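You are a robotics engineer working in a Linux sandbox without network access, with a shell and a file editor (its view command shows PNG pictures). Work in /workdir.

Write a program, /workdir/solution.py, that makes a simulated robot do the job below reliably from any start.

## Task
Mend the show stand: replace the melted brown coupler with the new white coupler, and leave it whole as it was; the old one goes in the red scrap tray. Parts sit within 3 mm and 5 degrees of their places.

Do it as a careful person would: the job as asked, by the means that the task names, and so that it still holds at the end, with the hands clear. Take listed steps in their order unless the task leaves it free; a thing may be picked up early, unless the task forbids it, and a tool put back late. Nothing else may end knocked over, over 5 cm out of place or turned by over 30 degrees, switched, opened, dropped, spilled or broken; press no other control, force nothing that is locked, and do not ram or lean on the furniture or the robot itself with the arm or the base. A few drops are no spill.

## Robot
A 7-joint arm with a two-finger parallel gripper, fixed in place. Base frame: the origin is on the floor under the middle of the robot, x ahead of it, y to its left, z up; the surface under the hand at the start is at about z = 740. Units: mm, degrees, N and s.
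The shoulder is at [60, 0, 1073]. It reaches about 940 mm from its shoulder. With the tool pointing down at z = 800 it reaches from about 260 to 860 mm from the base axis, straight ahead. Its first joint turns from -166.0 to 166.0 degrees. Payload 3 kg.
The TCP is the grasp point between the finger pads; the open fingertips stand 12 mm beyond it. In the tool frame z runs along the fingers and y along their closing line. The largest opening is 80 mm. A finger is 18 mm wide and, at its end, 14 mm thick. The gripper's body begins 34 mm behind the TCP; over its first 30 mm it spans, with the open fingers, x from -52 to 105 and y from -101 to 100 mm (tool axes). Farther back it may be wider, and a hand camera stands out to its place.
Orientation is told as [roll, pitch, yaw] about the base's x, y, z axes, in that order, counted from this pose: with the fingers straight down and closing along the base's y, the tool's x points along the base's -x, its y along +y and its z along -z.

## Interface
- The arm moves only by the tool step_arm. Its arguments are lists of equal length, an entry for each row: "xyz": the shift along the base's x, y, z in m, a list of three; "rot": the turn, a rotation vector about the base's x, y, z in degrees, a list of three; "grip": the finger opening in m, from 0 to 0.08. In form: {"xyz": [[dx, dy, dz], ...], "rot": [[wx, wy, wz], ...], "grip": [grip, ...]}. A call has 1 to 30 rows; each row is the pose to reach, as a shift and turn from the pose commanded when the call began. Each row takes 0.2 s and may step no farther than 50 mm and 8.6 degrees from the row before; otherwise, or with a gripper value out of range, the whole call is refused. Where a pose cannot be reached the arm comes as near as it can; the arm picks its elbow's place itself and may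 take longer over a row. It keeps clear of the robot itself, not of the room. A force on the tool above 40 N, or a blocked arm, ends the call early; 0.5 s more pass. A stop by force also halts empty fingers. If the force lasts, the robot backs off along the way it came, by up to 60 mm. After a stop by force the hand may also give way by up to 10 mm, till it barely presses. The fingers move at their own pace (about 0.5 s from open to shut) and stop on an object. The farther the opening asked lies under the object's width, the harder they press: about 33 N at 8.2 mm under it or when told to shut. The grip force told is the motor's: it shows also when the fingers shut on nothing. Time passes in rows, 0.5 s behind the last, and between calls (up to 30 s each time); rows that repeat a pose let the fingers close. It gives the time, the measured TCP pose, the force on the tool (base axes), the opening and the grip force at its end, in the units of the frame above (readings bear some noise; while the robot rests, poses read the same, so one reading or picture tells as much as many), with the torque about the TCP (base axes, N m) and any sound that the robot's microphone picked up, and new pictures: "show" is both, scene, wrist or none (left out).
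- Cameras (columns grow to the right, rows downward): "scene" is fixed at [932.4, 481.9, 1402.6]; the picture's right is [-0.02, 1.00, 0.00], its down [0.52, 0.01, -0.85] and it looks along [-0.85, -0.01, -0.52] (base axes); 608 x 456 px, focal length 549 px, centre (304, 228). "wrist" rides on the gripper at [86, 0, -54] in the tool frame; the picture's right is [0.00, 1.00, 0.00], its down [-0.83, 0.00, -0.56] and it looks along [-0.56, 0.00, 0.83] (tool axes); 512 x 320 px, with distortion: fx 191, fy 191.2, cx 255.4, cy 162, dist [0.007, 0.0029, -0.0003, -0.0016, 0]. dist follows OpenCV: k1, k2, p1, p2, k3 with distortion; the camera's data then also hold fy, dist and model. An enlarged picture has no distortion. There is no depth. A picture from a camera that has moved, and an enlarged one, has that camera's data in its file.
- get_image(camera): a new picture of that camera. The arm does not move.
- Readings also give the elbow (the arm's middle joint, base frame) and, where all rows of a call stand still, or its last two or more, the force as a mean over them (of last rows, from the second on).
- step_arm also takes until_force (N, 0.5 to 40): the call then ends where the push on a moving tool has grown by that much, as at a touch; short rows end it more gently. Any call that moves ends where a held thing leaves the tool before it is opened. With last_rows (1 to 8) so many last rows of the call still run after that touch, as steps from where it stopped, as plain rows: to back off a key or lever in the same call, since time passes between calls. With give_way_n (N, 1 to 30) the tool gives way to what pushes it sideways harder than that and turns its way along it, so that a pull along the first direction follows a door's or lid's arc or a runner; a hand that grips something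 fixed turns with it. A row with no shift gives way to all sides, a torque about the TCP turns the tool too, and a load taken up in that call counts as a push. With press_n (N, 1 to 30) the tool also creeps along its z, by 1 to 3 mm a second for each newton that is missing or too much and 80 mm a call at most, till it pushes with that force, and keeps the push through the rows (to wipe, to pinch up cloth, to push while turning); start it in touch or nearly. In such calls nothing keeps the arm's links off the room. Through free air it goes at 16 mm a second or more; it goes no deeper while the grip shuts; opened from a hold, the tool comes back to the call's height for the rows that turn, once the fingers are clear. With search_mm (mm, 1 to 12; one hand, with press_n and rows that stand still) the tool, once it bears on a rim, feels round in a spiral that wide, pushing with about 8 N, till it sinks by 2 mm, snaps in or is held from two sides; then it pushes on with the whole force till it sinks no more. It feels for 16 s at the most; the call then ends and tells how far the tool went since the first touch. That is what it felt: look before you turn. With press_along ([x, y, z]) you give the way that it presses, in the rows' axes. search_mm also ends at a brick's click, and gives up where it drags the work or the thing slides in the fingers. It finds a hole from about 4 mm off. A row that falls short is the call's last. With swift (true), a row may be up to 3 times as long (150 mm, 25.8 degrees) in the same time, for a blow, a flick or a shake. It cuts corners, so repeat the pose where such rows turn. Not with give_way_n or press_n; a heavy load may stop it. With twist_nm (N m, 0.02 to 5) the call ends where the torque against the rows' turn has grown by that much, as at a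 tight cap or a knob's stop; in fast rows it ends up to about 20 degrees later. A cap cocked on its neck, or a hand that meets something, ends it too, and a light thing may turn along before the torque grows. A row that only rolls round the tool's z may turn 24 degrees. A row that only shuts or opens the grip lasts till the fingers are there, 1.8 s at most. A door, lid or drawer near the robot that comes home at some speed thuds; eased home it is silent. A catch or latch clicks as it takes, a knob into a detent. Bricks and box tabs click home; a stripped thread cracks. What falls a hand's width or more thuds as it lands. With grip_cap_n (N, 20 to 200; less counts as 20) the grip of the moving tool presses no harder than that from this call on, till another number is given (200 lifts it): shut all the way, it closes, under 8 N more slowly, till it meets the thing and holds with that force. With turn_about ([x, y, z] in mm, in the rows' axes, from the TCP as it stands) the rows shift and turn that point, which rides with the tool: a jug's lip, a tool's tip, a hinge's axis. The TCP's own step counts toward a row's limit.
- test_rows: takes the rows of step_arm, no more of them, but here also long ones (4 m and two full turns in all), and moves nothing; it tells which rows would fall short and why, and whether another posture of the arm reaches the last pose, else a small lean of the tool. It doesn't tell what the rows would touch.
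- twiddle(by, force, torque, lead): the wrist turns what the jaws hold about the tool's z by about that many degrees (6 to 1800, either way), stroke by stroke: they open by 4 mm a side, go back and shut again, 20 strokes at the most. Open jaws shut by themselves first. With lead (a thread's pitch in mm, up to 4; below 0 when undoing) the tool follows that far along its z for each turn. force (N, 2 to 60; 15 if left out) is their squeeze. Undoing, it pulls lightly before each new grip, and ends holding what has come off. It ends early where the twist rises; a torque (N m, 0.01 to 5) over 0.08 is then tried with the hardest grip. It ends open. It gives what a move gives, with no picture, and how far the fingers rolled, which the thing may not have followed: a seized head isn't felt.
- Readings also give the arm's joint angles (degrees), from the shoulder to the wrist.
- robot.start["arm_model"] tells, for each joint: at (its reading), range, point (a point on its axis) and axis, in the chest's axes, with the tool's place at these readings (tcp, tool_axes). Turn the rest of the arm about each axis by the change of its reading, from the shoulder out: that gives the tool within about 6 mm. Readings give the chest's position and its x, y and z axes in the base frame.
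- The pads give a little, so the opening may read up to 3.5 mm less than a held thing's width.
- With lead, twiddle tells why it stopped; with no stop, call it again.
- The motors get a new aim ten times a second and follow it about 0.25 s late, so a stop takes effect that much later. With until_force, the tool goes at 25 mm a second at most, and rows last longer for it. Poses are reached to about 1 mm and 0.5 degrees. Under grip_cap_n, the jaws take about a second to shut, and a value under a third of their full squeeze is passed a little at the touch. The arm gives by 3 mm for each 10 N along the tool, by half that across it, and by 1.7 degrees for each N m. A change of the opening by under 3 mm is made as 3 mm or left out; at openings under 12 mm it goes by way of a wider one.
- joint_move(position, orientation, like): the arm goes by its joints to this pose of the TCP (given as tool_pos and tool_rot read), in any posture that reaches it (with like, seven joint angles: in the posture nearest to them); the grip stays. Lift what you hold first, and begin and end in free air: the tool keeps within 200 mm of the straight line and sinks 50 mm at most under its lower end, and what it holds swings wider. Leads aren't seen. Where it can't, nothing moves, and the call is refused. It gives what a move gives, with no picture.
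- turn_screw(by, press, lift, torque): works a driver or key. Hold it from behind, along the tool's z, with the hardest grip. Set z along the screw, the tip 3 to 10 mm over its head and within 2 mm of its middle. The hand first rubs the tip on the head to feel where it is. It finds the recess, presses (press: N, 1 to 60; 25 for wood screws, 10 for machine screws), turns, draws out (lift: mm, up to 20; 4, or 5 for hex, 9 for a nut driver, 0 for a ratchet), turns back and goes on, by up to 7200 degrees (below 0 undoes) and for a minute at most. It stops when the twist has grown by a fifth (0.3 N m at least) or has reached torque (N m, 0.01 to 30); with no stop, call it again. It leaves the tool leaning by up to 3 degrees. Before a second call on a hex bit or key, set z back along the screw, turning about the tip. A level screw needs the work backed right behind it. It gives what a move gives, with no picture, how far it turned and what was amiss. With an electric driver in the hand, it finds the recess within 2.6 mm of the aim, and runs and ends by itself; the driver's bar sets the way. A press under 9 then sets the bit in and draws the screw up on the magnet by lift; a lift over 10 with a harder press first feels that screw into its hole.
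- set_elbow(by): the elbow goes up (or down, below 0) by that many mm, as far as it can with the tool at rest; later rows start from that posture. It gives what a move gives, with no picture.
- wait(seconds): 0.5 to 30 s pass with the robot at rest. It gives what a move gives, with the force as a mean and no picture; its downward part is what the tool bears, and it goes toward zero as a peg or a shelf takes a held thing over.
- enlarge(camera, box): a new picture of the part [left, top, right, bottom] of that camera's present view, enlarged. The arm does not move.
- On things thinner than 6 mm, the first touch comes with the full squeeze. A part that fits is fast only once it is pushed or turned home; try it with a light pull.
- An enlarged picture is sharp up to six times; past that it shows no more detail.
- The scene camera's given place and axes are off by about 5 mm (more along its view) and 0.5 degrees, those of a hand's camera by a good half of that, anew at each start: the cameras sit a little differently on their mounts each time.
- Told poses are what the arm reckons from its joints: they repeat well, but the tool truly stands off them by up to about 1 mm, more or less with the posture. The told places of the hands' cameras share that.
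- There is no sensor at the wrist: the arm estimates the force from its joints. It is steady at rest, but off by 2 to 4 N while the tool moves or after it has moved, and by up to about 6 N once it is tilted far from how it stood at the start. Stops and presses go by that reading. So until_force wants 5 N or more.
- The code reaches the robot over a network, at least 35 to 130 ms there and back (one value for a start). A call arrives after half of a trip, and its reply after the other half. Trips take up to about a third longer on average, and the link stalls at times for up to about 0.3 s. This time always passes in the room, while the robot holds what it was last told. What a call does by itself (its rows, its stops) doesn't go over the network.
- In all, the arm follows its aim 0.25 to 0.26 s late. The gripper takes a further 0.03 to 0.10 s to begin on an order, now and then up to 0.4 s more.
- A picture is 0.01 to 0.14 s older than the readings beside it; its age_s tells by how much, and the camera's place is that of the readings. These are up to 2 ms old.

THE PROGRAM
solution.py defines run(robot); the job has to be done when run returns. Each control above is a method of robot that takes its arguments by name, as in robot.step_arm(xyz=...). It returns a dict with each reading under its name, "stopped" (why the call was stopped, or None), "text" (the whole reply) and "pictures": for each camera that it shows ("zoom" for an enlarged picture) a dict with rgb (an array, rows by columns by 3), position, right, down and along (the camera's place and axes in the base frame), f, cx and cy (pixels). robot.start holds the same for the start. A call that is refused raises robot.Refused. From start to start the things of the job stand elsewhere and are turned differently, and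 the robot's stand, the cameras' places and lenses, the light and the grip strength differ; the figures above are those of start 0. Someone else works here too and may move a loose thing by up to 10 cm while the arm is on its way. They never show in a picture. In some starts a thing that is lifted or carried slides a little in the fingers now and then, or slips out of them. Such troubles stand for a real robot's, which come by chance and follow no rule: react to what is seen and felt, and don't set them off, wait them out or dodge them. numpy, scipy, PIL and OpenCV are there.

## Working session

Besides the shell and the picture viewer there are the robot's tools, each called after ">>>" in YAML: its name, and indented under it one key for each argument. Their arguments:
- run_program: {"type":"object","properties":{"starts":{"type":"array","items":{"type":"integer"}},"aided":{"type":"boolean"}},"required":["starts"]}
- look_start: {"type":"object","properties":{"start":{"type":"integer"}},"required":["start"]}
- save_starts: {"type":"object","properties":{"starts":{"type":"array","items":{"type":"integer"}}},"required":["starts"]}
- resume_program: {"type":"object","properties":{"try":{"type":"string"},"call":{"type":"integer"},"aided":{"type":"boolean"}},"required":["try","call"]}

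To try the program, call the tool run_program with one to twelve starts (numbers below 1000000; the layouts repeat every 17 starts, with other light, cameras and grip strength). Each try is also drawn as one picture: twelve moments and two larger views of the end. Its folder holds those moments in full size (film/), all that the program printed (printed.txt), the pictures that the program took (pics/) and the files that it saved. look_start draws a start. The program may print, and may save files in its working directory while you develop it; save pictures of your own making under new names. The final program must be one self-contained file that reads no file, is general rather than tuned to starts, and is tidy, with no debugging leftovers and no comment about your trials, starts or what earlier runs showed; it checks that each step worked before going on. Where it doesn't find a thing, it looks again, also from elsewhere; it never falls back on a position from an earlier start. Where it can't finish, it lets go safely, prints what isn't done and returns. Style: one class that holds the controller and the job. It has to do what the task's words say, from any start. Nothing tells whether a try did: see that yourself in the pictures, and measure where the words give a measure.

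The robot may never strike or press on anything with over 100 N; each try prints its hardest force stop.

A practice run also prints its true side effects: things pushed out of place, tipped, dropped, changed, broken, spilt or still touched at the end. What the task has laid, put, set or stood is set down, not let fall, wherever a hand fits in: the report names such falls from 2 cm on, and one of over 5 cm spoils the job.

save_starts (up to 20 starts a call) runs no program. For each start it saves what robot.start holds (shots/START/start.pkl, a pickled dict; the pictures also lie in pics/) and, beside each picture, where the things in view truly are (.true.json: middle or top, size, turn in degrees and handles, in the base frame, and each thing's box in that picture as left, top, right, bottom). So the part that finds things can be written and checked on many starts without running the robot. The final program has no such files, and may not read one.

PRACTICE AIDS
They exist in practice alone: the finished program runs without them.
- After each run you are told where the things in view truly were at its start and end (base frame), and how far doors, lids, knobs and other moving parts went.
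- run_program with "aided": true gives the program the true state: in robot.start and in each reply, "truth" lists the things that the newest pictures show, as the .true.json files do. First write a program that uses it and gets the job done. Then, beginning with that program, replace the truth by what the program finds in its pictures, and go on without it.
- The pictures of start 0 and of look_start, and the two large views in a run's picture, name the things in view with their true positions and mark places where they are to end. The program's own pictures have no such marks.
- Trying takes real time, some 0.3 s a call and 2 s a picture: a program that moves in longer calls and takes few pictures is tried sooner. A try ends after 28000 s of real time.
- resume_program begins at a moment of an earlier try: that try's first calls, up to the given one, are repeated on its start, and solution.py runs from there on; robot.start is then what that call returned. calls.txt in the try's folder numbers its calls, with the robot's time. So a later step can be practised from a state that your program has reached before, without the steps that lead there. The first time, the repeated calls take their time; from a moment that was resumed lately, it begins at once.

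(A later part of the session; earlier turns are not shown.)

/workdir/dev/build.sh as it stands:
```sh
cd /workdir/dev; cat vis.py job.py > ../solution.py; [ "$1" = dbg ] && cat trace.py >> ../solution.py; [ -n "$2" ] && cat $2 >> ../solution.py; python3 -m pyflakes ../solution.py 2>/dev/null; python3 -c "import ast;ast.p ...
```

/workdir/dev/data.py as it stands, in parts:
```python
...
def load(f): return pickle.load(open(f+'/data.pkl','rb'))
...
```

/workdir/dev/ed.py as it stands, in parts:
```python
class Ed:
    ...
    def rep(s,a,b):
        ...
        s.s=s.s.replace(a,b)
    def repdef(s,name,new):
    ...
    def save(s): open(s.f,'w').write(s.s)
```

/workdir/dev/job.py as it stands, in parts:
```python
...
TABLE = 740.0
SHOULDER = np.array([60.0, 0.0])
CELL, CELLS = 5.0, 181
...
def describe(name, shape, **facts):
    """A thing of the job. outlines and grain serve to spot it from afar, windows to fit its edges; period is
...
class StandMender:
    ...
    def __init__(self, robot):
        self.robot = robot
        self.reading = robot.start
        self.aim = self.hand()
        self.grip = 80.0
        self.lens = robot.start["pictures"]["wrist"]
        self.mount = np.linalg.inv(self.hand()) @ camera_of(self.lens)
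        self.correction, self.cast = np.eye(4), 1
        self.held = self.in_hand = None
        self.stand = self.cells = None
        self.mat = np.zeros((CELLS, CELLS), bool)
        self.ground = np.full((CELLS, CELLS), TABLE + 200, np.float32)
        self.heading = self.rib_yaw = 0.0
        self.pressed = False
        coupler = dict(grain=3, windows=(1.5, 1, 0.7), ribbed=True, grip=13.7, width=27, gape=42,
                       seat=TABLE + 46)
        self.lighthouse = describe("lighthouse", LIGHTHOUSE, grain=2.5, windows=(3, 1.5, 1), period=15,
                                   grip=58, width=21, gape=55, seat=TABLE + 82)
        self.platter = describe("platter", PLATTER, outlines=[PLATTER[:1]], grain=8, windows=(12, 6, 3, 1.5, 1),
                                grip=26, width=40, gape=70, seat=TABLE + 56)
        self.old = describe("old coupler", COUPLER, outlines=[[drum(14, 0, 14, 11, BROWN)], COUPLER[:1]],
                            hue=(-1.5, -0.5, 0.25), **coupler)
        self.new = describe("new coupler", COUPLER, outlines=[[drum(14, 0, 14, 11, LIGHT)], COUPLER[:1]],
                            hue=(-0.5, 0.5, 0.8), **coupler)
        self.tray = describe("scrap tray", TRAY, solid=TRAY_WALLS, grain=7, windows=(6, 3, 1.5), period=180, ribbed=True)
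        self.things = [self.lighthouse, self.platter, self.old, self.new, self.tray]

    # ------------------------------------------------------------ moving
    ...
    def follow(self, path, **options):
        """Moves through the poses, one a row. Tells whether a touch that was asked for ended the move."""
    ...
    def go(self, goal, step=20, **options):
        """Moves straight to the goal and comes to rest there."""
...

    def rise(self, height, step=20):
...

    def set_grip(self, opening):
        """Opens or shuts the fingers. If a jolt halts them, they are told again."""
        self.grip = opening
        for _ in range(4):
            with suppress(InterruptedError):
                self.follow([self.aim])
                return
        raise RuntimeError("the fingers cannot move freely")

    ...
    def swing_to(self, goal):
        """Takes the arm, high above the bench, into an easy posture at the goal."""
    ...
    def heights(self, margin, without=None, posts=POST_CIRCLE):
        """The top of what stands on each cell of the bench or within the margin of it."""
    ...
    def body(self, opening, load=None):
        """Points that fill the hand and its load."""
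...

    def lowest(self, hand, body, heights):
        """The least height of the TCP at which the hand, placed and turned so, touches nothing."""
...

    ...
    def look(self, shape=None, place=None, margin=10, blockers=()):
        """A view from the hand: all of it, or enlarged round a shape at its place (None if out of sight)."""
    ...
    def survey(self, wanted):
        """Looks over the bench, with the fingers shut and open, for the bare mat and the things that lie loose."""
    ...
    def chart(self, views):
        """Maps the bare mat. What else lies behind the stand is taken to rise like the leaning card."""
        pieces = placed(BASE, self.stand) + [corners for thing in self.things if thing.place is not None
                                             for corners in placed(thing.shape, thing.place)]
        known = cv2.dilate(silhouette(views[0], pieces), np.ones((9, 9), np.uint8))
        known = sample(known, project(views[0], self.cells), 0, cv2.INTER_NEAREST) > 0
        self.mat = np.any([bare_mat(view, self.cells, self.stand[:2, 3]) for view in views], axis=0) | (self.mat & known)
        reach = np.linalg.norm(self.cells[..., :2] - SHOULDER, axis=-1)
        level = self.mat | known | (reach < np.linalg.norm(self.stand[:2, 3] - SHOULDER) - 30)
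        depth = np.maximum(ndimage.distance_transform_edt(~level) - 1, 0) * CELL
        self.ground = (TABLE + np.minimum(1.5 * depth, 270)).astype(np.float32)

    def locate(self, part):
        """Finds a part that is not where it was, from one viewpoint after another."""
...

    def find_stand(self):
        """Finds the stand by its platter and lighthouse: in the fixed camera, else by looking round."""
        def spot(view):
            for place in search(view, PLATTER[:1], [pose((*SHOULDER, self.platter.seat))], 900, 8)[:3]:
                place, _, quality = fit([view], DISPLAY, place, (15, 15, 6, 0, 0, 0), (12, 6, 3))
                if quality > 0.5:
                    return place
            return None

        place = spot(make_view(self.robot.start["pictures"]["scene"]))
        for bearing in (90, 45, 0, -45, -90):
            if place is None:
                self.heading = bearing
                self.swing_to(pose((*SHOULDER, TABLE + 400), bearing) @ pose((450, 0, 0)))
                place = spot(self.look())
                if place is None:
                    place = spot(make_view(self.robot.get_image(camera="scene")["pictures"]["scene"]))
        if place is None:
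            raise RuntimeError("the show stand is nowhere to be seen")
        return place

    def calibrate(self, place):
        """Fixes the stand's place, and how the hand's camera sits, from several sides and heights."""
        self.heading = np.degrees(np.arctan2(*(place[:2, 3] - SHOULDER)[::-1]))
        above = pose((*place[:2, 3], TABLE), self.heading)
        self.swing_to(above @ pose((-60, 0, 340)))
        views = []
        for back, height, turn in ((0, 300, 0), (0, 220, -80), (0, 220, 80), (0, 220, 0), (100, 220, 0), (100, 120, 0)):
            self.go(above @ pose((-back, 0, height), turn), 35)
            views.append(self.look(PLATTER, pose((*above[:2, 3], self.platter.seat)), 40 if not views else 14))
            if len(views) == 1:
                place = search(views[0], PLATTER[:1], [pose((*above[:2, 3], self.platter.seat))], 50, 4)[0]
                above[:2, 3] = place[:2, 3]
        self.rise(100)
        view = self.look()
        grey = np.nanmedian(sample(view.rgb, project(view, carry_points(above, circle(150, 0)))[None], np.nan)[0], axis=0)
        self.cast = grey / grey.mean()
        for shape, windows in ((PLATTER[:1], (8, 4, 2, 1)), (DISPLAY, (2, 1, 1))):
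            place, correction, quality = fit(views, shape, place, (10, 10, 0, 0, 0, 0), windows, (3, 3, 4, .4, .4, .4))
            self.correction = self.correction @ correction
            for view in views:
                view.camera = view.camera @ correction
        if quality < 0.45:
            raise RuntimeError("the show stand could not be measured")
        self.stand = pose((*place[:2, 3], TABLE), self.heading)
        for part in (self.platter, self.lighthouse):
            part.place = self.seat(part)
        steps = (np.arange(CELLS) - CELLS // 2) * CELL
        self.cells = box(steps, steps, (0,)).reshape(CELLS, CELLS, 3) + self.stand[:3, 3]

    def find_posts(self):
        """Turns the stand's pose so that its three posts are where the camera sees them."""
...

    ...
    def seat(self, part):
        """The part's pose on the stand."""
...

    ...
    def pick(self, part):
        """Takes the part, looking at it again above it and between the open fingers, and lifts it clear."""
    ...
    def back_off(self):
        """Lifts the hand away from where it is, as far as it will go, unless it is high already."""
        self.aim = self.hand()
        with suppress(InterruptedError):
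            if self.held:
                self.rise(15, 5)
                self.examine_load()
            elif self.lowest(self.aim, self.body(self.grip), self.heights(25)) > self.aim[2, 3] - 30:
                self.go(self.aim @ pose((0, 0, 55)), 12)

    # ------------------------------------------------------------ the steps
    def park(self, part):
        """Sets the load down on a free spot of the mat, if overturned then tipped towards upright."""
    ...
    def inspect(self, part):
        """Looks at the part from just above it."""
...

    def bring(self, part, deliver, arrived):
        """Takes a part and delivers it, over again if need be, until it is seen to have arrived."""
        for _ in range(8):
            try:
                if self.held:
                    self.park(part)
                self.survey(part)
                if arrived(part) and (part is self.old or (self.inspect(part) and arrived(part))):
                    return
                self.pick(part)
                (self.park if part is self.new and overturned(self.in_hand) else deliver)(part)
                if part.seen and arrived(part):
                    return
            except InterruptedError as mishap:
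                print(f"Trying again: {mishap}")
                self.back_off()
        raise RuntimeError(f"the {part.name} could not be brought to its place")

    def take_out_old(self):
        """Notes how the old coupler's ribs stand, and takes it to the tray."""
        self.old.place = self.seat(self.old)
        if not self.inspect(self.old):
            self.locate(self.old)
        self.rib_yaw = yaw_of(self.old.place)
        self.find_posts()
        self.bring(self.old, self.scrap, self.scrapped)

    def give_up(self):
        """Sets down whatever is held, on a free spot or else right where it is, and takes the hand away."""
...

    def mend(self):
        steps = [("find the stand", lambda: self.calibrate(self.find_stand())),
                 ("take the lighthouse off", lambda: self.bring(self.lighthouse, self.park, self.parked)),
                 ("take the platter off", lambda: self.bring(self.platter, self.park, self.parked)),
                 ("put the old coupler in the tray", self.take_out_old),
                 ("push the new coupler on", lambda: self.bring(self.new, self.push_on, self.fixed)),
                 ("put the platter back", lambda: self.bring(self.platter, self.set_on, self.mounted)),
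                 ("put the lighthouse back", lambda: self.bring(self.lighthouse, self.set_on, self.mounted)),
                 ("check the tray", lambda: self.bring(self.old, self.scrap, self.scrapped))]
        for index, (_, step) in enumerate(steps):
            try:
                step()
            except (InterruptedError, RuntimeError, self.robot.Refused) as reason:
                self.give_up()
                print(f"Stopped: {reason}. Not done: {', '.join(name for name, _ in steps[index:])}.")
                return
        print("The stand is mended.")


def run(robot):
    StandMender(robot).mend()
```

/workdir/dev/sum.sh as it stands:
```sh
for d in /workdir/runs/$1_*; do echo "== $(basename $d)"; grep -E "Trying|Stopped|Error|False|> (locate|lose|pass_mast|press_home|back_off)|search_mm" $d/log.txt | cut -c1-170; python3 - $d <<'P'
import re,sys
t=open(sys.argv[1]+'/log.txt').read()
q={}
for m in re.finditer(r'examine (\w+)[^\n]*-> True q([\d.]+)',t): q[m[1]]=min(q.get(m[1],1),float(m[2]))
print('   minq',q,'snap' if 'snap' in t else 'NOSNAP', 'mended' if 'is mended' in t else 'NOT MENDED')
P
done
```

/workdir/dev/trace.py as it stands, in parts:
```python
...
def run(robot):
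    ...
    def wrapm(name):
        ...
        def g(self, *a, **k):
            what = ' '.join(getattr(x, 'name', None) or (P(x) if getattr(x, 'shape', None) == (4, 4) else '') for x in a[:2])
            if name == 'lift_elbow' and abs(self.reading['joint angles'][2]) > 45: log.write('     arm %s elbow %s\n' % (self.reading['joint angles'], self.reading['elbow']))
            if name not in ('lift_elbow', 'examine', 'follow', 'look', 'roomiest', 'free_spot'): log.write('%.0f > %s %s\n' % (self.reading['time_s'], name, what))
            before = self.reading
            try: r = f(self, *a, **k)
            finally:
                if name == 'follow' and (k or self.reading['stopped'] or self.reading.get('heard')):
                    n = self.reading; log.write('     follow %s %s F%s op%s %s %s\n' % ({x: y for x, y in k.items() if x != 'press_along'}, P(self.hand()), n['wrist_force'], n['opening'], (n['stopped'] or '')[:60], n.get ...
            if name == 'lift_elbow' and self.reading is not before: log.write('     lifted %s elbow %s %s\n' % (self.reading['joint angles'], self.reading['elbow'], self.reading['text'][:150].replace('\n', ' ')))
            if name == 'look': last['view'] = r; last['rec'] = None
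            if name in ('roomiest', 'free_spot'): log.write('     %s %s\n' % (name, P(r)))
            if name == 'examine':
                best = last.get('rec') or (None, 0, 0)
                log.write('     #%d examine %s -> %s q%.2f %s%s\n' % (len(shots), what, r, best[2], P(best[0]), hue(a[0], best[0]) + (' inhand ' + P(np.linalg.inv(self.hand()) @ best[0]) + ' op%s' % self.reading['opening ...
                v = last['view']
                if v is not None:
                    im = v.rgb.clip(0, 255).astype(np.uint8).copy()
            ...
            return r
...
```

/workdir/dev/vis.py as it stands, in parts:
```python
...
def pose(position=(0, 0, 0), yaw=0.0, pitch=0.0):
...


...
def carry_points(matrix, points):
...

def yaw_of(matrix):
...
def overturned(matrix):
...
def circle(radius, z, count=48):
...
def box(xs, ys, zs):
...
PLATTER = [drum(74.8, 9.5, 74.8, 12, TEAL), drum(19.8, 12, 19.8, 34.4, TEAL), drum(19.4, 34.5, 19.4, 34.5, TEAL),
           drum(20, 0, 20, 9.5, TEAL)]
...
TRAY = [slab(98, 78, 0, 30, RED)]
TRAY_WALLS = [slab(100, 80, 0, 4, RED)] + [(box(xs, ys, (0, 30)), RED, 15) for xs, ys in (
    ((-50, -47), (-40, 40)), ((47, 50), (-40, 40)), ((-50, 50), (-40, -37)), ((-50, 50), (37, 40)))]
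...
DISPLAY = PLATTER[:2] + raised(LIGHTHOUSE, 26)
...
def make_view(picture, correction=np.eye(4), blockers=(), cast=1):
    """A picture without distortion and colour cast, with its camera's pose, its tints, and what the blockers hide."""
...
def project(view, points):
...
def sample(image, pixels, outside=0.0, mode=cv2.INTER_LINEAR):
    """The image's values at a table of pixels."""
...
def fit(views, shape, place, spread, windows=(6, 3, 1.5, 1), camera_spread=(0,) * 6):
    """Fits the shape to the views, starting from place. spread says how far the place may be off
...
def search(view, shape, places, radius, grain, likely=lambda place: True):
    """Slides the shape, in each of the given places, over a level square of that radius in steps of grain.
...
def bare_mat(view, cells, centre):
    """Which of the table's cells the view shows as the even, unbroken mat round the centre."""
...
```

```bash
cd /workdir/dev; sh sum.sh 042; grep -n -B6 -A4 -iE "force (on|above|of)|40 N" ../runs/042_start253/log.txt | head -60; cat ../runs/042_start253/calls.txt | grep -n -i -B2 -A2 "stop" | cut -c1-220 | head -60
```

```text
== 042_start251
153 > press_home new coupler
   minq {'lighthouse': 0.68, 'new': 0.57, 'scrap': 0.73, 'platter': 0.64, 'old': 0.63} snap mended
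== 042_start252
     follow {'press_n': 10, 'search_mm': 3} [60.5 690.7 801.1 y100 t0.3] F[0.9, -0.6, 2.5] op26.6 stopped in row 5: it sank and bears again, or is held from t 
152 > press_home new coupler
   minq {'lighthouse': 0.71, 'new': 0.6, 'scrap': 0.68, 'platter': 0.65, 'old': 0.68} snap mended
== 042_start253
154 > press_home new coupler
   minq {'lighthouse': 0.68, 'new': 0.54, 'scrap': 0.6, 'platter': 0.8, 'old': 0.64} snap mended
== 042_start254
0 > pass_mast 
168 > press_home new coupler
   minq {'lighthouse': 0.7, 'new': 0.65, 'scrap': 0.72, 'platter': 0.71, 'old': 0.65} snap mended
== 042_start255
154 > press_home new coupler
   minq {'lighthouse': 0.7, 'new': 0.62, 'scrap': 0.66, 'platter': 0.81, 'old': 0.6} snap mended
== 042_start256
152 > press_home new coupler
   minq {'lighthouse': 0.71, 'new': 0.54, 'scrap': 0.7, 'platter': 0.77, 'old': 0.65} snap mended
== 042_start257
0 > pass_mast 
166 > press_home new coupler
   minq {'lighthouse': 0.68, 'new': 0.59, 'scrap': 0.57, 'platter': 0.83, 'old': 0.65} snap mended
== 042_start258
     follow {'press_n': 10, 'search_mm': 3} [110.5 640.9 801.0 y44 t0.1] F[0.0, -0.9, 0.7] op26.7 stopped in row 5: it sank and bears again, or is held from t 
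159 > press_home new coupler
   minq {'lighthouse': 0.72, 'new': 0.58, 'scrap': 0.67, 'platter': 0.81, 'old': 0.67} snap mended
== 042_start259
145 > press_home new coupler
   minq {'lighthouse': 0.66, 'new': 0.58, 'scrap': 0.67, 'platter': 0.82, 'old': 0.66} snap mended
== 042_start260
70 > lose 
Trying again: the platter slipped out of the fingers
72 > back_off 
96 > lose 
Trying again: the platter slipped out of the fingers
98 > back_off 
180 > press_home new coupler
   minq {'lighthouse': 0.71, 'new': 0.67, 'scrap': 0.73, 'platter': 0.62, 'old': 0.63} snap mended
== 042_start261
149 > press_home new coupler
   minq {'lighthouse': 0.64, 'new': 0.61, 'scrap': 0.63, 'platter': 0.75, 'old': 0.61} snap mended
== 042_start262
148 > press_home new coupler
   minq {'lighthouse': 0.71, 'new': 0.63, 'scrap': 0.74, 'platter': 0.83, 'old': 0.63} snap mended
19-     free_spot [-64.6 409.6 740.0 y-0 t0.0]
20-     free_spot [-169.6 664.6 740.0 y-0 t0.0]
21-40 > offer [-169.6 664.6 740.0 y94 t0.0] 
22-     roomiest [-169.8 664.3 796.9 y94 t0.0]
23-     #6 examine lighthouse -> True q0.77 [-169.2 663.7 760.1 y94 t1.2] inhand [-0.2 -0.4 -56.9 y-0 t1.4] op20.8
24-46 > lower [-169.6 664.6 740.0 y94 t0.0] 
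25:     follow {'until_force': 6} [-170.6 665.1 797.8 y94 t0.2] F[0.8, 0.1, 0.7] op20.8 stopped in row 7: the force on the tool changed by as much a 
26-50 > release 
27-     #7 examine lighthouse -> True q0.80 [-170.0 665.6 740.9 y94 t1.2]
28-53 > bring platter 
29-53 > survey platter
--
42-     #14 examine platter -> True q0.80 [10.9 588.9 818.3 y94 t0.1] inhand [0.0 -0.4 -26.0 y0 t0.0] op39.9
43-     free_spot [-64.6 409.6 740.0 y-0 t0.0]
44-70 > offer [-64.6 409.6 740.0 y94 t0.0] 
45-     roomiest [-65.0 409.5 766.0 y94 t0.0]
46-     #15 examine platter -> True q0.86 [-64.9 409.6 759.7 y94 t0.1] inhand [-0.1 -0.2 -26.0 y0 t0.0] op39.9
47-76 > lower [-64.6 409.6 740.0 y94 t0.0] 
48:     follow {'until_force': 6} [-64.8 409.9 765.7 y94 t0.1] F[0.2, 0.6, 0.3] op39.9 stopped in row 7: the force on the tool changed by as much a 
49-79 > release 
50-     #16 examine platter -> True q0.86 [-64.4 409.7 739.7 y94 t0.1]
51-     #17 examine old coupler -> True q0.64 [10.6 590.0 786.0 y-1 t0.0]
52-86 > find_posts 
--
70-     #25 examine old coupler -> True q0.66 [10.9 589.4 808.2 y0 t0.1] hue -0.95 -0.86 -0.32 inhand [-0.8 -0.1 -7.1 y-94 t0.2] op27.4
71-104 > offer [196.5 612.6 748.9 y86 t0.2] 
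72-     roomiest [196.4 613.4 756.0 y90 t0.2]
73-     #26 examine old coupler -> True q0.64 [196.7 613.2 819.3 y-4 t0.1] hue -1.01 -0.93 -0.29 inhand [-0.4 -0.4 -7.1 y-94 t0.2] op27.4
74-     #27 examine scrap tray -> True q0.72 [195.0 611.7 740.0 y180 t0.0]
75-109 > lower [196.5 612.6 748.9 y-4 t0.2] 
76:     follow {'until_force': 6} [196.1 613.2 756.4 y90 t0.1] F[0.0, -0.5, 0.1] op27.4 stopped in row 19: the force on the tool changed by as much  
77-118 > release 
78-     #28 examine old coupler -> True q0.67 [196.1 612.8 743.6 y-4 t0.5]
79-121 > bring new coupler 
80-121 > survey new coupler
--
94-     #36 examine new coupler -> True q0.63 [183.5 419.0 754.2 y70 t0.0] hue -0.20 -0.17 -0.13 inhand [-0.4 0.0 -13.8 y-24 t0.4] op27.1
95-139 > push_on new coupler
96-139 > offer [10.4 589.6 786.0 y-1 t0.0] 
97-     roomiest [10.1 589.8 799.8 y143 t0.0]
98-     #37 examine new coupler -> True q0.65 [10.4 588.5 810.1 y119 t0.3] hue -0.20 -0.17 -0.13 inhand [-0.5 0.1 -13.8 y-24 t0.4] op27.1
99-146 > lower [10.4 589.6 786.0 y119 t0.0] 
100:     follow {'until_force': 6} [9.8 590.1 801.3 y143 t0.2] F[0.1, 0.1, 0.8] op27.1 stopped in row 9: the force on the tool changed by as much a 
101-151 > release 
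102-     #38 examine new coupler -> True q0.56 [10.6 589.9 787.5 y120 t0.3]
103-154 > press_home new coupler
104:     follow {'until_force': 34} [10.7 589.6 813.5 y144 t0.1] F[1.0, -2.4, 6.2] op0.0 stopped in row 23: the force on the tool changed by as much  snap
105-     #39 examine new coupler -> True q0.58 [10.3 590.0 786.0 y120 t0.3]
106-166 > bring platter 
107-166 > survey platter
108-     #40 examine lighthouse -> True q0.78 [-169.5 665.7 740.9 y94 t1.2]
--
114-172 > pick platter
115-     roomiest [-63.2 410.9 768.7 y94 t0.0]
116-     #44 examine platter -> True q0.87 [-64.4 409.6 740.2 y94 t0.2]
117-     follow {'until_force': 9} [-64.5 410.1 766.2 y94 t0.4] F[0.9, -0.4, 0.6] op70.0  
118-     #45 examine platter -> True q0.88 [-64.3 410.0 739.9 y94 t0.2]
119-180 > take platter
120:     follow {} [-64.6 410.0 765.9 y94 t0.4] F[0.7, 0.0, -1.3] op39.9 stopped in row 1: the force on the tool passed its limit at  
121-     #46 examine platter -> True q0.92 [-64.2 409.8 753.8 y94 t0.2] inhand [-0.2 -0.3 -26.7 y0 t0.6] op39.9
```

View /workdir/runs/042_start253/film.png

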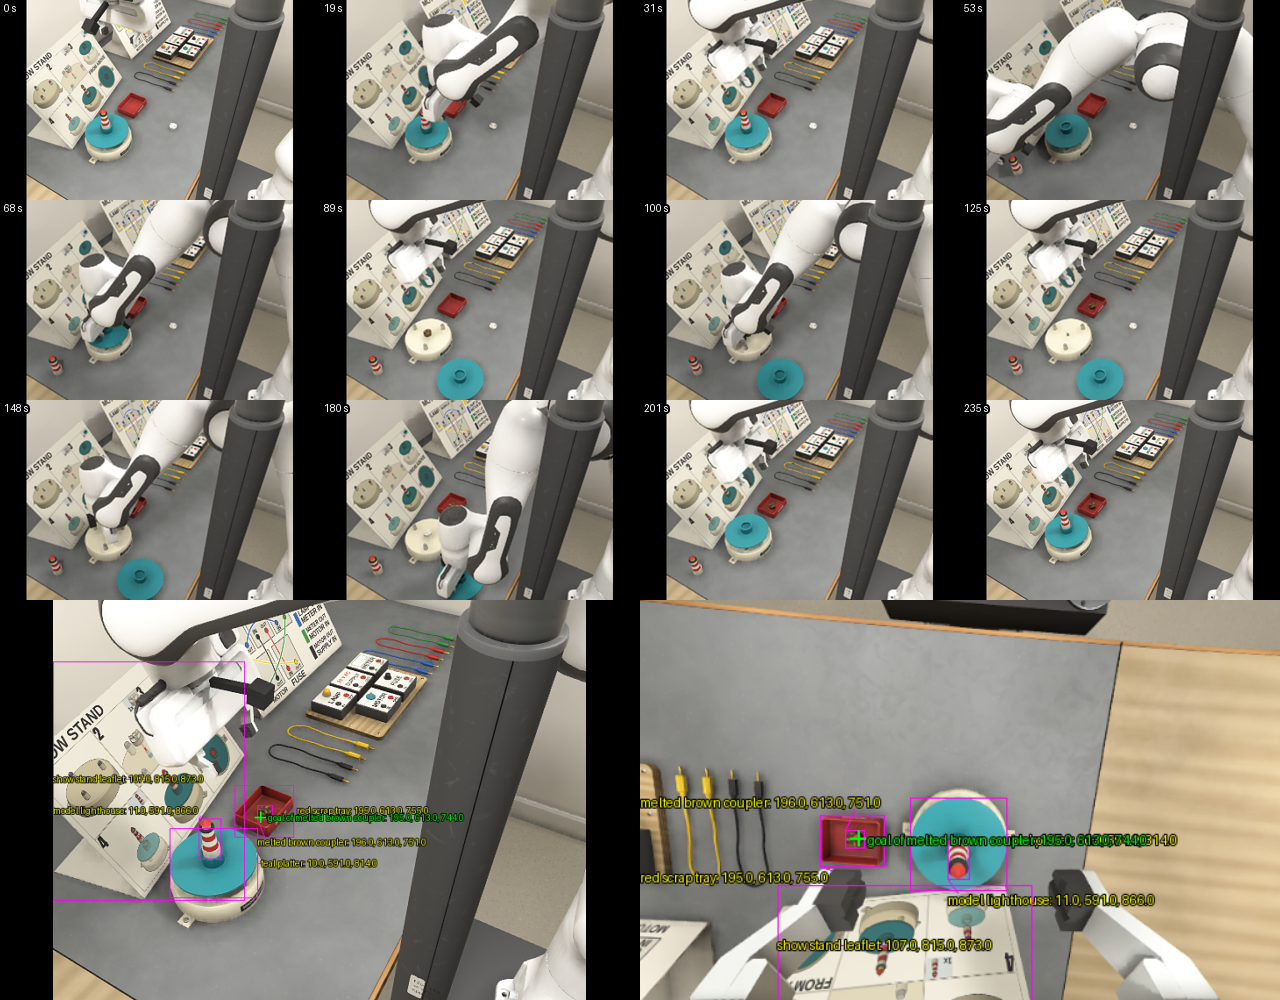

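```bash
cd /workdir/runs; ls 042_start253; sed -n 145,160p 042_start253/calls.txt | cut -c1-400; grep -H "passed its limit" 03[4-9]_*/log.txt 04*/log.txt | cut -c1-220
```

```text
calls.txt
film
film.png
log.txt
pics
printed.txt
solution.py
trace.pkl
145 173.6 s test_rows
146 176.6 s step_arm
147 176.7 s enlarge
148 180.2 s step_arm
149 180.3 s enlarge
150 181.3 s step_arm
151 182.8 s step_arm
152 184.8 s step_arm
153 184.9 s enlarge
154 185.0 s test_rows
155 190.4 s step_arm
156 190.5 s enlarge
157 192.0 s step_arm
158 194.8 s step_arm
159 194.9 s enlarge
160 196.0 s step_arm
039_start236/log.txt:     follow {} [123.2 706.8 868.4 y-166 t32.1] F[0.5, -1.2, -0.9] op42.0 stopped in row 26: the force on the tool passed its limit at 
039_start236/log.txt:Trying again: stopped in row 26: the force on the tool passed its limit at 78 N (the readings are from after the stop); the commanded pose is now the measured one
040_start242/log.txt:     follow {} [269.7 458.8 765.9 y80 t0.2] F[-2.3, -0.8, 0.7] op41.2 stopped in row 1: the force on the tool passed its limit at  
040_start242/log.txt:Trying again: stopped in row 1: the force on the tool passed its limit at 40 N (the readings are from after the stop); the commanded pose is now the measured one
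040_start242/log.txt:     follow {'until_force': 6} [115.9 401.4 781.2 y75 t0.1] F[-2.7, -0.7, -1.7] op39.1 stopped in row 3: the force on the tool passed its limit at  
042_start253/log.txt:     follow {} [-64.6 410.0 765.9 y94 t0.4] F[0.7, 0.0, -1.3] op39.9 stopped in row 1: the force on the tool passed its limit at  
```

```bash
cd /workdir/dev; cat ed.py
python3 - <<'P'
import glob,pickle,numpy as np
for f in sorted(glob.glob('/workdir/shots/*/start.pkl'))[:60]:
    s=pickle.load(open(f,'rb'))
    print(f.split('/')[-2], s['chest position'], s['tool_pos'], s['tool_rot'], np.round(s['pictures']['scene']['position']), s['pictures']['wrist']['rgb'].shape, round(s['pictures']['wrist']['f']))
P
```

```text
class Ed:
    def __init__(s,f): s.f=f; s.s=open(f).read()
    def rep(s,a,b):
        assert s.s.count(a)==1,(s.s.count(a),a)
        s.s=s.s.replace(a,b)
    def repdef(s,name,new):
        t=s.s; i=t.index('    def %s('%name); j=t.index('\n\n',i)
        while not (t[j+2:].startswith('    def ') or t[j+2:].startswith('    # ---') or t[j+2:].startswith('\n')): j=t.index('\n\n',j+1)
        s.s=t[:i]+new.strip('\n')+t[j:] if new.strip() else t[:i]+t[j+2:]
    def repfn(s,name,new):
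        t=s.s; i=t.index('\ndef %s('%name)+1; j=t.find('\n\n\n',i); j=len(t)-1 if j<0 else j
        s.s=t[:i]+new.strip('\n')+t[j:]
    def save(s): open(s.f,'w').write(s.s)
0 [-0.1, 0.1, 1073.0] [201.7, 472.3, 1091.9] [0.0, 0.0, 0.0] [ 932.  482. 1403.] (320, 512, 3) 191
1 [-0.1, 0.1, 1073.1] [318.8, 365.9, 1118.2] [-0.1, 0.1, -0.2] [ 967.  344. 1785.] (320, 512, 3) 191
10 [-0.1, 0.0, 1073.0] [419.0, 243.9, 1085.1] [-0.1, 0.0, 0.0] [-339.  212. 1544.] (320, 512, 3) 191
100 [0.0, -0.2, 1072.9] [-212.7, 351.3, 1095.8] [0.0, 0.0, 0.1] [ 861.  300. 1847.] (320, 512, 3) 191
101 [-0.2, 0.1, 1073.1] [480.7, 261.5, 1190.3] [0.0, 0.0, 0.0] [ 607. -118. 1419.] (320, 512, 3) 191
102 [0.1, -0.2, 1073.1] [113.8, 373.0, 1127.5] [0.0, 0.0, 0.0] [ 869.  292. 1464.] (320, 512, 3) 191
103 [-0.1, 0.2, 1072.9] [277.1, 402.4, 1173.4] [0.0, 0.0, 0.0] [ 763.  319. 1466.] (320, 512, 3) 191
104 [-0.0, 0.1, 1073.0] [306.7, 445.2, 1163.5] [0.0, 0.0, 0.0] [-270.  404. 1611.] (320, 512, 3) 191
105 [0.1, 0.1, 1073.1] [270.4, 324.7, 1169.3] [0.0, -0.2, 0.1] [ 849.  285. 1414.] (320, 512, 3) 191
106 [0.2, 0.1, 1073.2] [122.7, 410.3, 1134.0] [0.0, 0.1, 0.0] [ 949.  333. 1370.] (320, 512, 3) 191
107 [-0.0, 0.1, 1073.0] [348.6, 343.4, 1095.7] [0.0, 0.0, -0.1] [-255.  269. 1621.] (320, 512, 3) 191
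108 [0.1, 0.0, 1073.0] [408.0, 281.5, 1097.9] [0.0, 0.1, -0.1] [ 783. -345. 1447.] (320, 512, 3) 191
109 [-0.1, -0.1, 1072.9] [319.8, 372.3, 1149.4] [0.0, 0.0, 0.0] [-530.  547. 1406.] (320, 512, 3) 191
11 [0.0, 0.0, 1073.0] [176.8, 432.0, 1147.7] [0.0, 0.0, 0.0] [ 790.  149. 1526.] (320, 512, 3) 191
110 [0.3, 0.1, 1073.0] [376.7, 254.6, 1182.5] [0.0, 0.1, -0.1] [ 881.  418. 1512.] (320, 512, 3) 191
111 [-0.1, -0.1, 1072.9] [278.0, 386.4, 1178.6] [0.0, 0.0, 0.0] [1114.   44. 1655.] (320, 512, 3) 191
112 [0.1, 0.2, 1073.0] [494.3, 251.9, 1143.4] [0.0, 0.0, 0.0] [ 964.  273. 1416.] (320, 512, 3) 191
113 [0.1, 0.3, 1072.9] [243.6, 503.8, 1166.1] [-0.1, 0.0, 0.0] [-330.  208. 1574.] (320, 512, 3) 191
114 [0.0, -0.1, 1072.9] [271.0, 262.6, 1173.8] [0.0, 0.1, 0.0] [ 773.  141. 1454.] (320, 512, 3) 191
115 [-0.2, -0.0, 1073.0] [274.4, 400.0, 1152.1] [0.0, 0.0, 0.0] [-579.  303. 1728.] (320, 512, 3) 191
116 [-0.0, 0.2, 1072.9] [242.9, 502.2, 1141.6] [0.0, 0.0, 0.0] [-474.  177. 1930.] (320, 512, 3) 191
117 [0.0, -0.0, 1073.0] [25.0, 442.1, 1170.9] [0.0, 0.0, -0.1] [ 595.  159. 1568.] (320, 512, 3) 191
118 [-0.3, 0.0, 1073.0] [89.7, 431.5, 1127.5] [0.2, 0.0, 0.0] [ 580.  152. 1557.] (320, 512, 3) 191
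119 [0.0, -0.0, 1073.0] [193.9, 504.0, 1092.7] [0.0, 0.0, 0.0] [ 715.  218. 1598.] (320, 512, 3) 191
12 [0.1, -0.0, 1073.0] [19.6, 438.7, 1148.8] [0.0, 0.0, 0.0] [-415.  253. 1475.] (320, 512, 3) 191
120 [-0.0, -0.0, 1073.0] [-204.3, 519.8, 1104.1] [0.0, 0.0, -0.1] [ 806.  208. 1864.] (320, 512, 3) 191
121 [-0.1, 0.3, 1073.1] [-182.9, 367.5, 1194.1] [-0.1, -0.1, 0.0] [ 670.   76. 1391.] (320, 512, 3) 191
122 [0.2, -0.0, 1073.0] [396.6, 358.0, 1135.9] [0.0, 0.0, 0.0] [ 870.  290. 1395.] (320, 512, 3) 191
123 [-0.0, 0.0, 1073.1] [108.8, 385.2, 1127.1] [0.0, 0.0, 0.0] [1262.  365. 1547.] (320, 512, 3) 191
124 [0.0, 0.2, 1073.0] [126.9, 391.9, 1157.8] [0.0, 0.0, 0.0] [ 671.   88. 1856.] (320, 512, 3) 191
125 [-0.1, 0.0, 1072.9] [533.2, 67.6, 1141.4] [0.0, 0.0, 0.0] [-252.  524. 1777.] (320, 512, 3) 191
126 [0.2, 0.1, 1073.0] [-26.0, 481.0, 1121.8] [0.0, 0.0, 0.0] [ 586.  122. 1435.] (320, 512, 3) 191
127 [-0.2, -0.0, 1073.0] [412.7, 255.7, 1105.1] [0.0, 0.0, -0.1] [ 946.  351. 1411.] (320, 512, 3) 191
128 [0.0, 0.1, 1073.1] [111.3, 534.7, 1192.6] [0.1, 0.0, 0.0] [ 819.  298. 1552.] (320, 512, 3) 191
129 [-0.0, 0.1, 1072.9] [-37.3, 413.8, 1146.1] [0.0, 0.0, 0.0] [ 669.  -27. 1370.] (320, 512, 3) 191
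13 [-0.1, -0.0, 1073.1] [-140.6, 464.3, 1120.8] [-0.1, 0.0, 0.0] [ 861.  -60. 1673.] (320, 512, 3) 191
130 [0.1, -0.0, 1073.0] [282.8, 311.6, 1189.0] [0.0, 0.1, -0.3] [-312.  450. 1658.] (320, 512, 3) 191
131 [-0.0, -0.1, 1073.0] [327.7, 356.7, 1147.7] [0.0, -0.1, 0.0] [-519.  187. 1859.] (320, 512, 3) 191
132 [0.2, -0.2, 1073.2] [51.1, 427.4, 1108.8] [0.0, 0.1, 0.0] [1038.   30. 1605.] (320, 512, 3) 191
133 [0.0, 0.1, 1072.9] [220.7, 352.5, 1189.7] [0.0, 0.1, 0.0] [-364.  411. 1640.] (320, 512, 3) 191
134 [-0.1, 0.2, 1073.1] [443.9, 339.5, 1125.3] [0.1, 0.0, -0.1] [-300.  148. 1548.] (320, 512, 3) 191
135 [-0.1, 0.1, 1072.9] [133.7, 415.4, 1137.1] [0.0, 0.0, 0.0] [-314.  340. 1604.] (320, 512, 3) 191
136 [0.1, 0.0, 1073.0] [-14.8, 403.7, 1149.6] [0.0, 0.0, 0.0] [ 974.  162. 1829.] (320, 512, 3) 191
137 [0.0, -0.2, 1073.0] [152.5, 436.5, 1117.0] [0.1, 0.0, 0.1] [ 740.  227. 1435.] (320, 512, 3) 191
138 [-0.1, -0.2, 1073.0] [181.5, 511.8, 1165.0] [0.0, 0.0, 0.2] [ 700.   59. 1899.] (320, 512, 3) 191
139 [-0.1, -0.1, 1073.1] [-176.2, 371.0, 1097.3] [0.0, 0.1, 0.1] [ 629.  426. 1659.] (320, 512, 3) 191
14 [-0.0, 0.1, 1072.9] [384.4, 332.3, 1129.9] [0.0, 0.0, -0.1] [-432.  203. 1483.] (320, 512, 3) 191
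15 [-0.0, -0.0, 1073.0] [342.3, 343.7, 1129.5] [0.0, 0.0, 0.0] [-398.  185. 1543.] (320, 512, 3) 191
16 [-0.1, -0.0, 1072.9] [-117.7, 486.7, 1148.9] [0.0, 0.0, 0.0] [ 534.  183. 1541.] (320, 512, 3) 191
2 [-0.1, 0.1, 1073.0] [-132.8, 466.6, 1122.8] [0.0, 0.0, 0.0] [ 750.  325. 1422.] (320, 512, 3) 191
3 [0.1, -0.0, 1073.0] [261.3, 273.6, 1154.2] [0.0, -0.2, 0.0] [ 890.  408. 1404.] (320, 512, 3) 191
4 [0.2, 0.1, 1073.1] [-157.4, 367.2, 1129.9] [0.0, 0.0, 0.0] [1006.  -54. 1649.] (320, 512, 3) 191
5 [0.0, 0.0, 1073.1] [171.2, 426.7, 1134.7] [-0.1, 0.0, 0.1] [-813.  228. 1601.] (320, 512, 3) 191
6 [0.0, 0.0, 1072.9] [312.0, 299.9, 1182.8] [0.0, 0.0, 0.0] [ 692. -168. 1649.] (320, 512, 3) 191
7 [0.0, -0.0, 1072.9] [-94.4, 475.9, 1186.3] [0.0, 0.0, 0.1] [ 632. -152. 1651.] (320, 512, 3) 191
8 [0.1, -0.1, 1072.8] [243.6, 504.1, 1174.5] [0.1, 0.0, -0.1] [ 859.  444. 1536.] (320, 512, 3) 191
9 [-0.1, 0.2, 1073.0] [268.3, 378.5, 1150.8] [0.0, 0.0, 0.0] [ 968.  271. 1362.] (320, 512, 3) 191
```

```bash
cd /workdir/dev; cat > e1.py <<'P'
from ed import Ed
e=Ed('job.py')
e.rep('''        self.tray = describe("scrap tray", TRAY, solid=TRAY_WALLS, grain=7, windows=(6, 3, 1.5), period=180, ribbed=True)
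''','''        self.tray = describe("scrap tray", TRAY, solid=TRAY_WALLS, grain=7, windows=(6, 3, 1.5), period=180,
                             ribbed=True)
''')
e.rep('''        self.mat = np.any([bare_mat(view, self.cells, self.stand[:2, 3]) for view in views], axis=0) | (self.mat & known)
''','''        bare = [bare_mat(view, self.cells, self.stand[:2, 3]) for view in views]
        self.mat = np.any(bare, axis=0) | (self.mat & known)
''')
e.repdef('find_stand','''
    def find_stand(self):
        """Finds the stand by its platter and lighthouse, in either camera; if need be, it looks all round."""
        for bearing in (None, 90, 45, 0, -45, -90):
            if bearing is not None:
                self.heading = bearing
                self.swing_to(pose((*SHOULDER, TABLE + 400), bearing) @ pose((450, 0, 0)))
            for camera in ("scene", "wrist"):
                view = make_view(self.robot.get_image(camera=camera)["pictures"][camera])
                for place in search(view, PLATTER[:1], [pose((*SHOULDER, self.platter.seat))], 900, 8)[:3]:
                    place, _, quality = fit([view], DISPLAY, place, (15, 15, 6, 0, 0, 0), (12, 6, 3))
                    if quality > 0.5:
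                        return place
        raise RuntimeError("the show stand is nowhere to be seen")
''')
e.repdef('calibrate','''
    def calibrate(self):
        """Fixes the stand's place, and how the hand's camera sits, from several sides and heights."""
        place = self.find_stand()
        self.heading = np.degrees(np.arctan2(*(place[:2, 3] - SHOULDER)[::-1]))
        above = pose((*place[:2, 3], TABLE), self.heading)
        self.swing_to(above @ pose((-60, 0, 340)))
        views = []
        for back, height, turn in ((0, 300, 0), (0, 220, -80), (0, 220, 80), (0, 220, 0), (100, 220, 0), (100, 120, 0)):
            self.go(above @ pose((-back, 0, height), turn), 35)
            views.append(self.look(PLATTER, pose((*above[:2, 3], self.platter.seat)), 40 if not views else 14))
            if len(views) == 1:
                place = search(views[0], PLATTER[:1], [pose((*above[:2, 3], self.platter.seat))], 50, 4)[0]
                above[:2, 3] = place[:2, 3]
        self.rise(100)
        total = np.eye(4)
        for shape, windows in ((PLATTER[:1], (8, 4, 2, 1)), (DISPLAY, (2, 1, 1))):
            place, correction, quality = fit(views, shape, place, (10, 10, 0, 0, 0, 0), windows, (3, 3, 4, .4, .4, .4))
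            total = total @ correction
            for view in views:
                view.camera = view.camera @ correction
        if quality < 0.45:
            raise InterruptedError("the show stand could not be measured")
        self.correction, self.stand = total, pose((*place[:2, 3], TABLE), self.heading)
        for part in (self.platter, self.lighthouse):
            part.place = self.seat(part)
        steps = (np.arange(CELLS) - CELLS // 2) * CELL
        self.cells = box(steps, steps, (0,)).reshape(CELLS, CELLS, 3) + self.stand[:3, 3]
        view = self.look()
        ring = project(view, carry_points(self.stand, circle(150, 0)))
        grey = np.nanmedian(sample(view.rgb, ring[None], np.nan)[0], axis=0)
        self.cast = grey / grey.mean()
        return True
''')
e.rep('''            elif self.lowest(self.aim, self.body(self.grip), self.heights(25)) > self.aim[2, 3] - 30:
                self.go(self.aim @ pose((0, 0, 55)), 12)
''','''            elif self.stand is None:
                self.rise(max(TABLE + 340 - self.aim[2, 3], 0))
            elif self.lowest(self.aim, self.body(self.grip), self.heights(25)) > self.aim[2, 3] - 30:
                self.go(self.aim @ pose((0, 0, 55)), 12)
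''')
e.repdef('bring','''
    def bring(self, part, deliver, arrived):
        """Takes a part and delivers it, unless it is there already. Tells whether it is seen to have arrived."""
        if self.held:
            self.park(part)
        self.survey(part)
        if arrived(part) and (part is self.old or (self.inspect(part) and arrived(part))):
            return True
        self.pick(part)
        (self.park if part is self.new and overturned(self.in_hand) else deliver)(part)
        return part.seen and arrived(part)
''')
e.repdef('take_out_old','''
    def study_drive(self):
        """Notes how the old coupler's ribs and the stand's posts are turned."""
        self.old.place = self.seat(self.old)
        if not self.inspect(self.old):
            self.locate(self.old)
        self.rib_yaw = yaw_of(self.old.place)
        self.find_posts()
        return True

    def persist(self, step, *details):
        """Does a step, over again if need be, until it tells that it has worked."""
        for _ in range(8):
            try:
                if step(*details):
                    return
            except InterruptedError as mishap:
                print(f"Trying again: {mishap}")
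                self.back_off()
        raise RuntimeError("the step failed time after time")
''')
e.repdef('mend','''
    def mend(self):
        steps = [("find the stand", self.calibrate),
                 ("take the lighthouse off", self.bring, self.lighthouse, self.park, self.parked),
                 ("take the platter off", self.bring, self.platter, self.park, self.parked),
                 ("look at the old coupler", self.study_drive),
                 ("put the old coupler in the tray", self.bring, self.old, self.scrap, self.scrapped),
                 ("push the new coupler on", self.bring, self.new, self.push_on, self.fixed),
                 ("put the platter back", self.bring, self.platter, self.set_on, self.mounted),
                 ("put the lighthouse back", self.bring, self.lighthouse, self.set_on, self.mounted),
                 ("check the tray", self.bring, self.old, self.scrap, self.scrapped)]
        for index, (_, *step) in enumerate(steps):
            try:
                self.persist(*step)
            except (RuntimeError, self.robot.Refused) as reason:
                self.give_up()
                print(f"Stopped: {reason}. Not done: {', '.join(name for name, *_ in steps[index:])}.")
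                return
        print("The stand is mended.")
''')
e.rep('''        """Opens or shuts the fingers. If a jolt halts them, they are told again."""
''','''        """Opens or shuts the fingers; a cap above their full squeeze makes them shut slowly.
        If a jolt halts them, they are told again."""
''')
e.rep('''                self.follow([self.aim])
                return
''','''                self.follow([self.aim], grip_cap_n=100)
                return
''')
e.save()
P
python3 e1.py; tail -30 job.py
sed -i "s/log.write('     follow %s %s F%s op%s %s %s\\\\n' % (/log.write('     follow %s %s F%s op%s g%s t%s %s %s\\\\n' % (/; s/n\['wrist_force'\], n\['opening'\], /n['wrist_force'], n['opening'], n['gripper_force'], n['time_s'], /" trace.py; grep -n "follow %s" trace.py; sh build.sh dbg;  awk 'length>120{print FILENAME": "FNR": "length}' vis.py job.py
```

```text
        with suppress(*troubles):
            if self.held:
                self.go(pose((0, 0, TABLE - self.aim[2, 3])) @ self.aim, 3, until_force=6)
                self.release(self.held.gape)
        with suppress(*troubles):
            if not self.held:
                self.rise(max(TABLE + 240 - self.aim[2, 3], 0))

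    def mend(self):
        steps = [("find the stand", self.calibrate),
                 ("take the lighthouse off", self.bring, self.lighthouse, self.park, self.parked),
                 ("take the platter off", self.bring, self.platter, self.park, self.parked),
                 ("look at the old coupler", self.study_drive),
                 ("put the old coupler in the tray", self.bring, self.old, self.scrap, self.scrapped),
                 ("push the new coupler on", self.bring, self.new, self.push_on, self.fixed),
                 ("put the platter back", self.bring, self.platter, self.set_on, self.mounted),
                 ("put the lighthouse back", self.bring, self.lighthouse, self.set_on, self.mounted),
                 ("check the tray", self.bring, self.old, self.scrap, self.scrapped)]
        for index, (_, *step) in enumerate(steps):
            try:
                self.persist(*step)
            except (RuntimeError, self.robot.Refused) as reason:
                self.give_up()
                print(f"Stopped: {reason}. Not done: {', '.join(name for name, *_ in steps[index:])}.")
                return
        print("The stand is mended.")


def run(robot):
    StandMender(robot).mend()
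28:                    n = self.reading; log.write('     follow %s %s F%s op%s g%s t%s %s %s\n' % ({x: y for x, y in k.items() if x != 'press_along'}, P(self.hand()), n['wrist_force'], n['opening'], n['gripper_force'], n['time_s'], (n['stopped'] or '')[:60], n.get('heard', '')))
1190 ../solution.py
```

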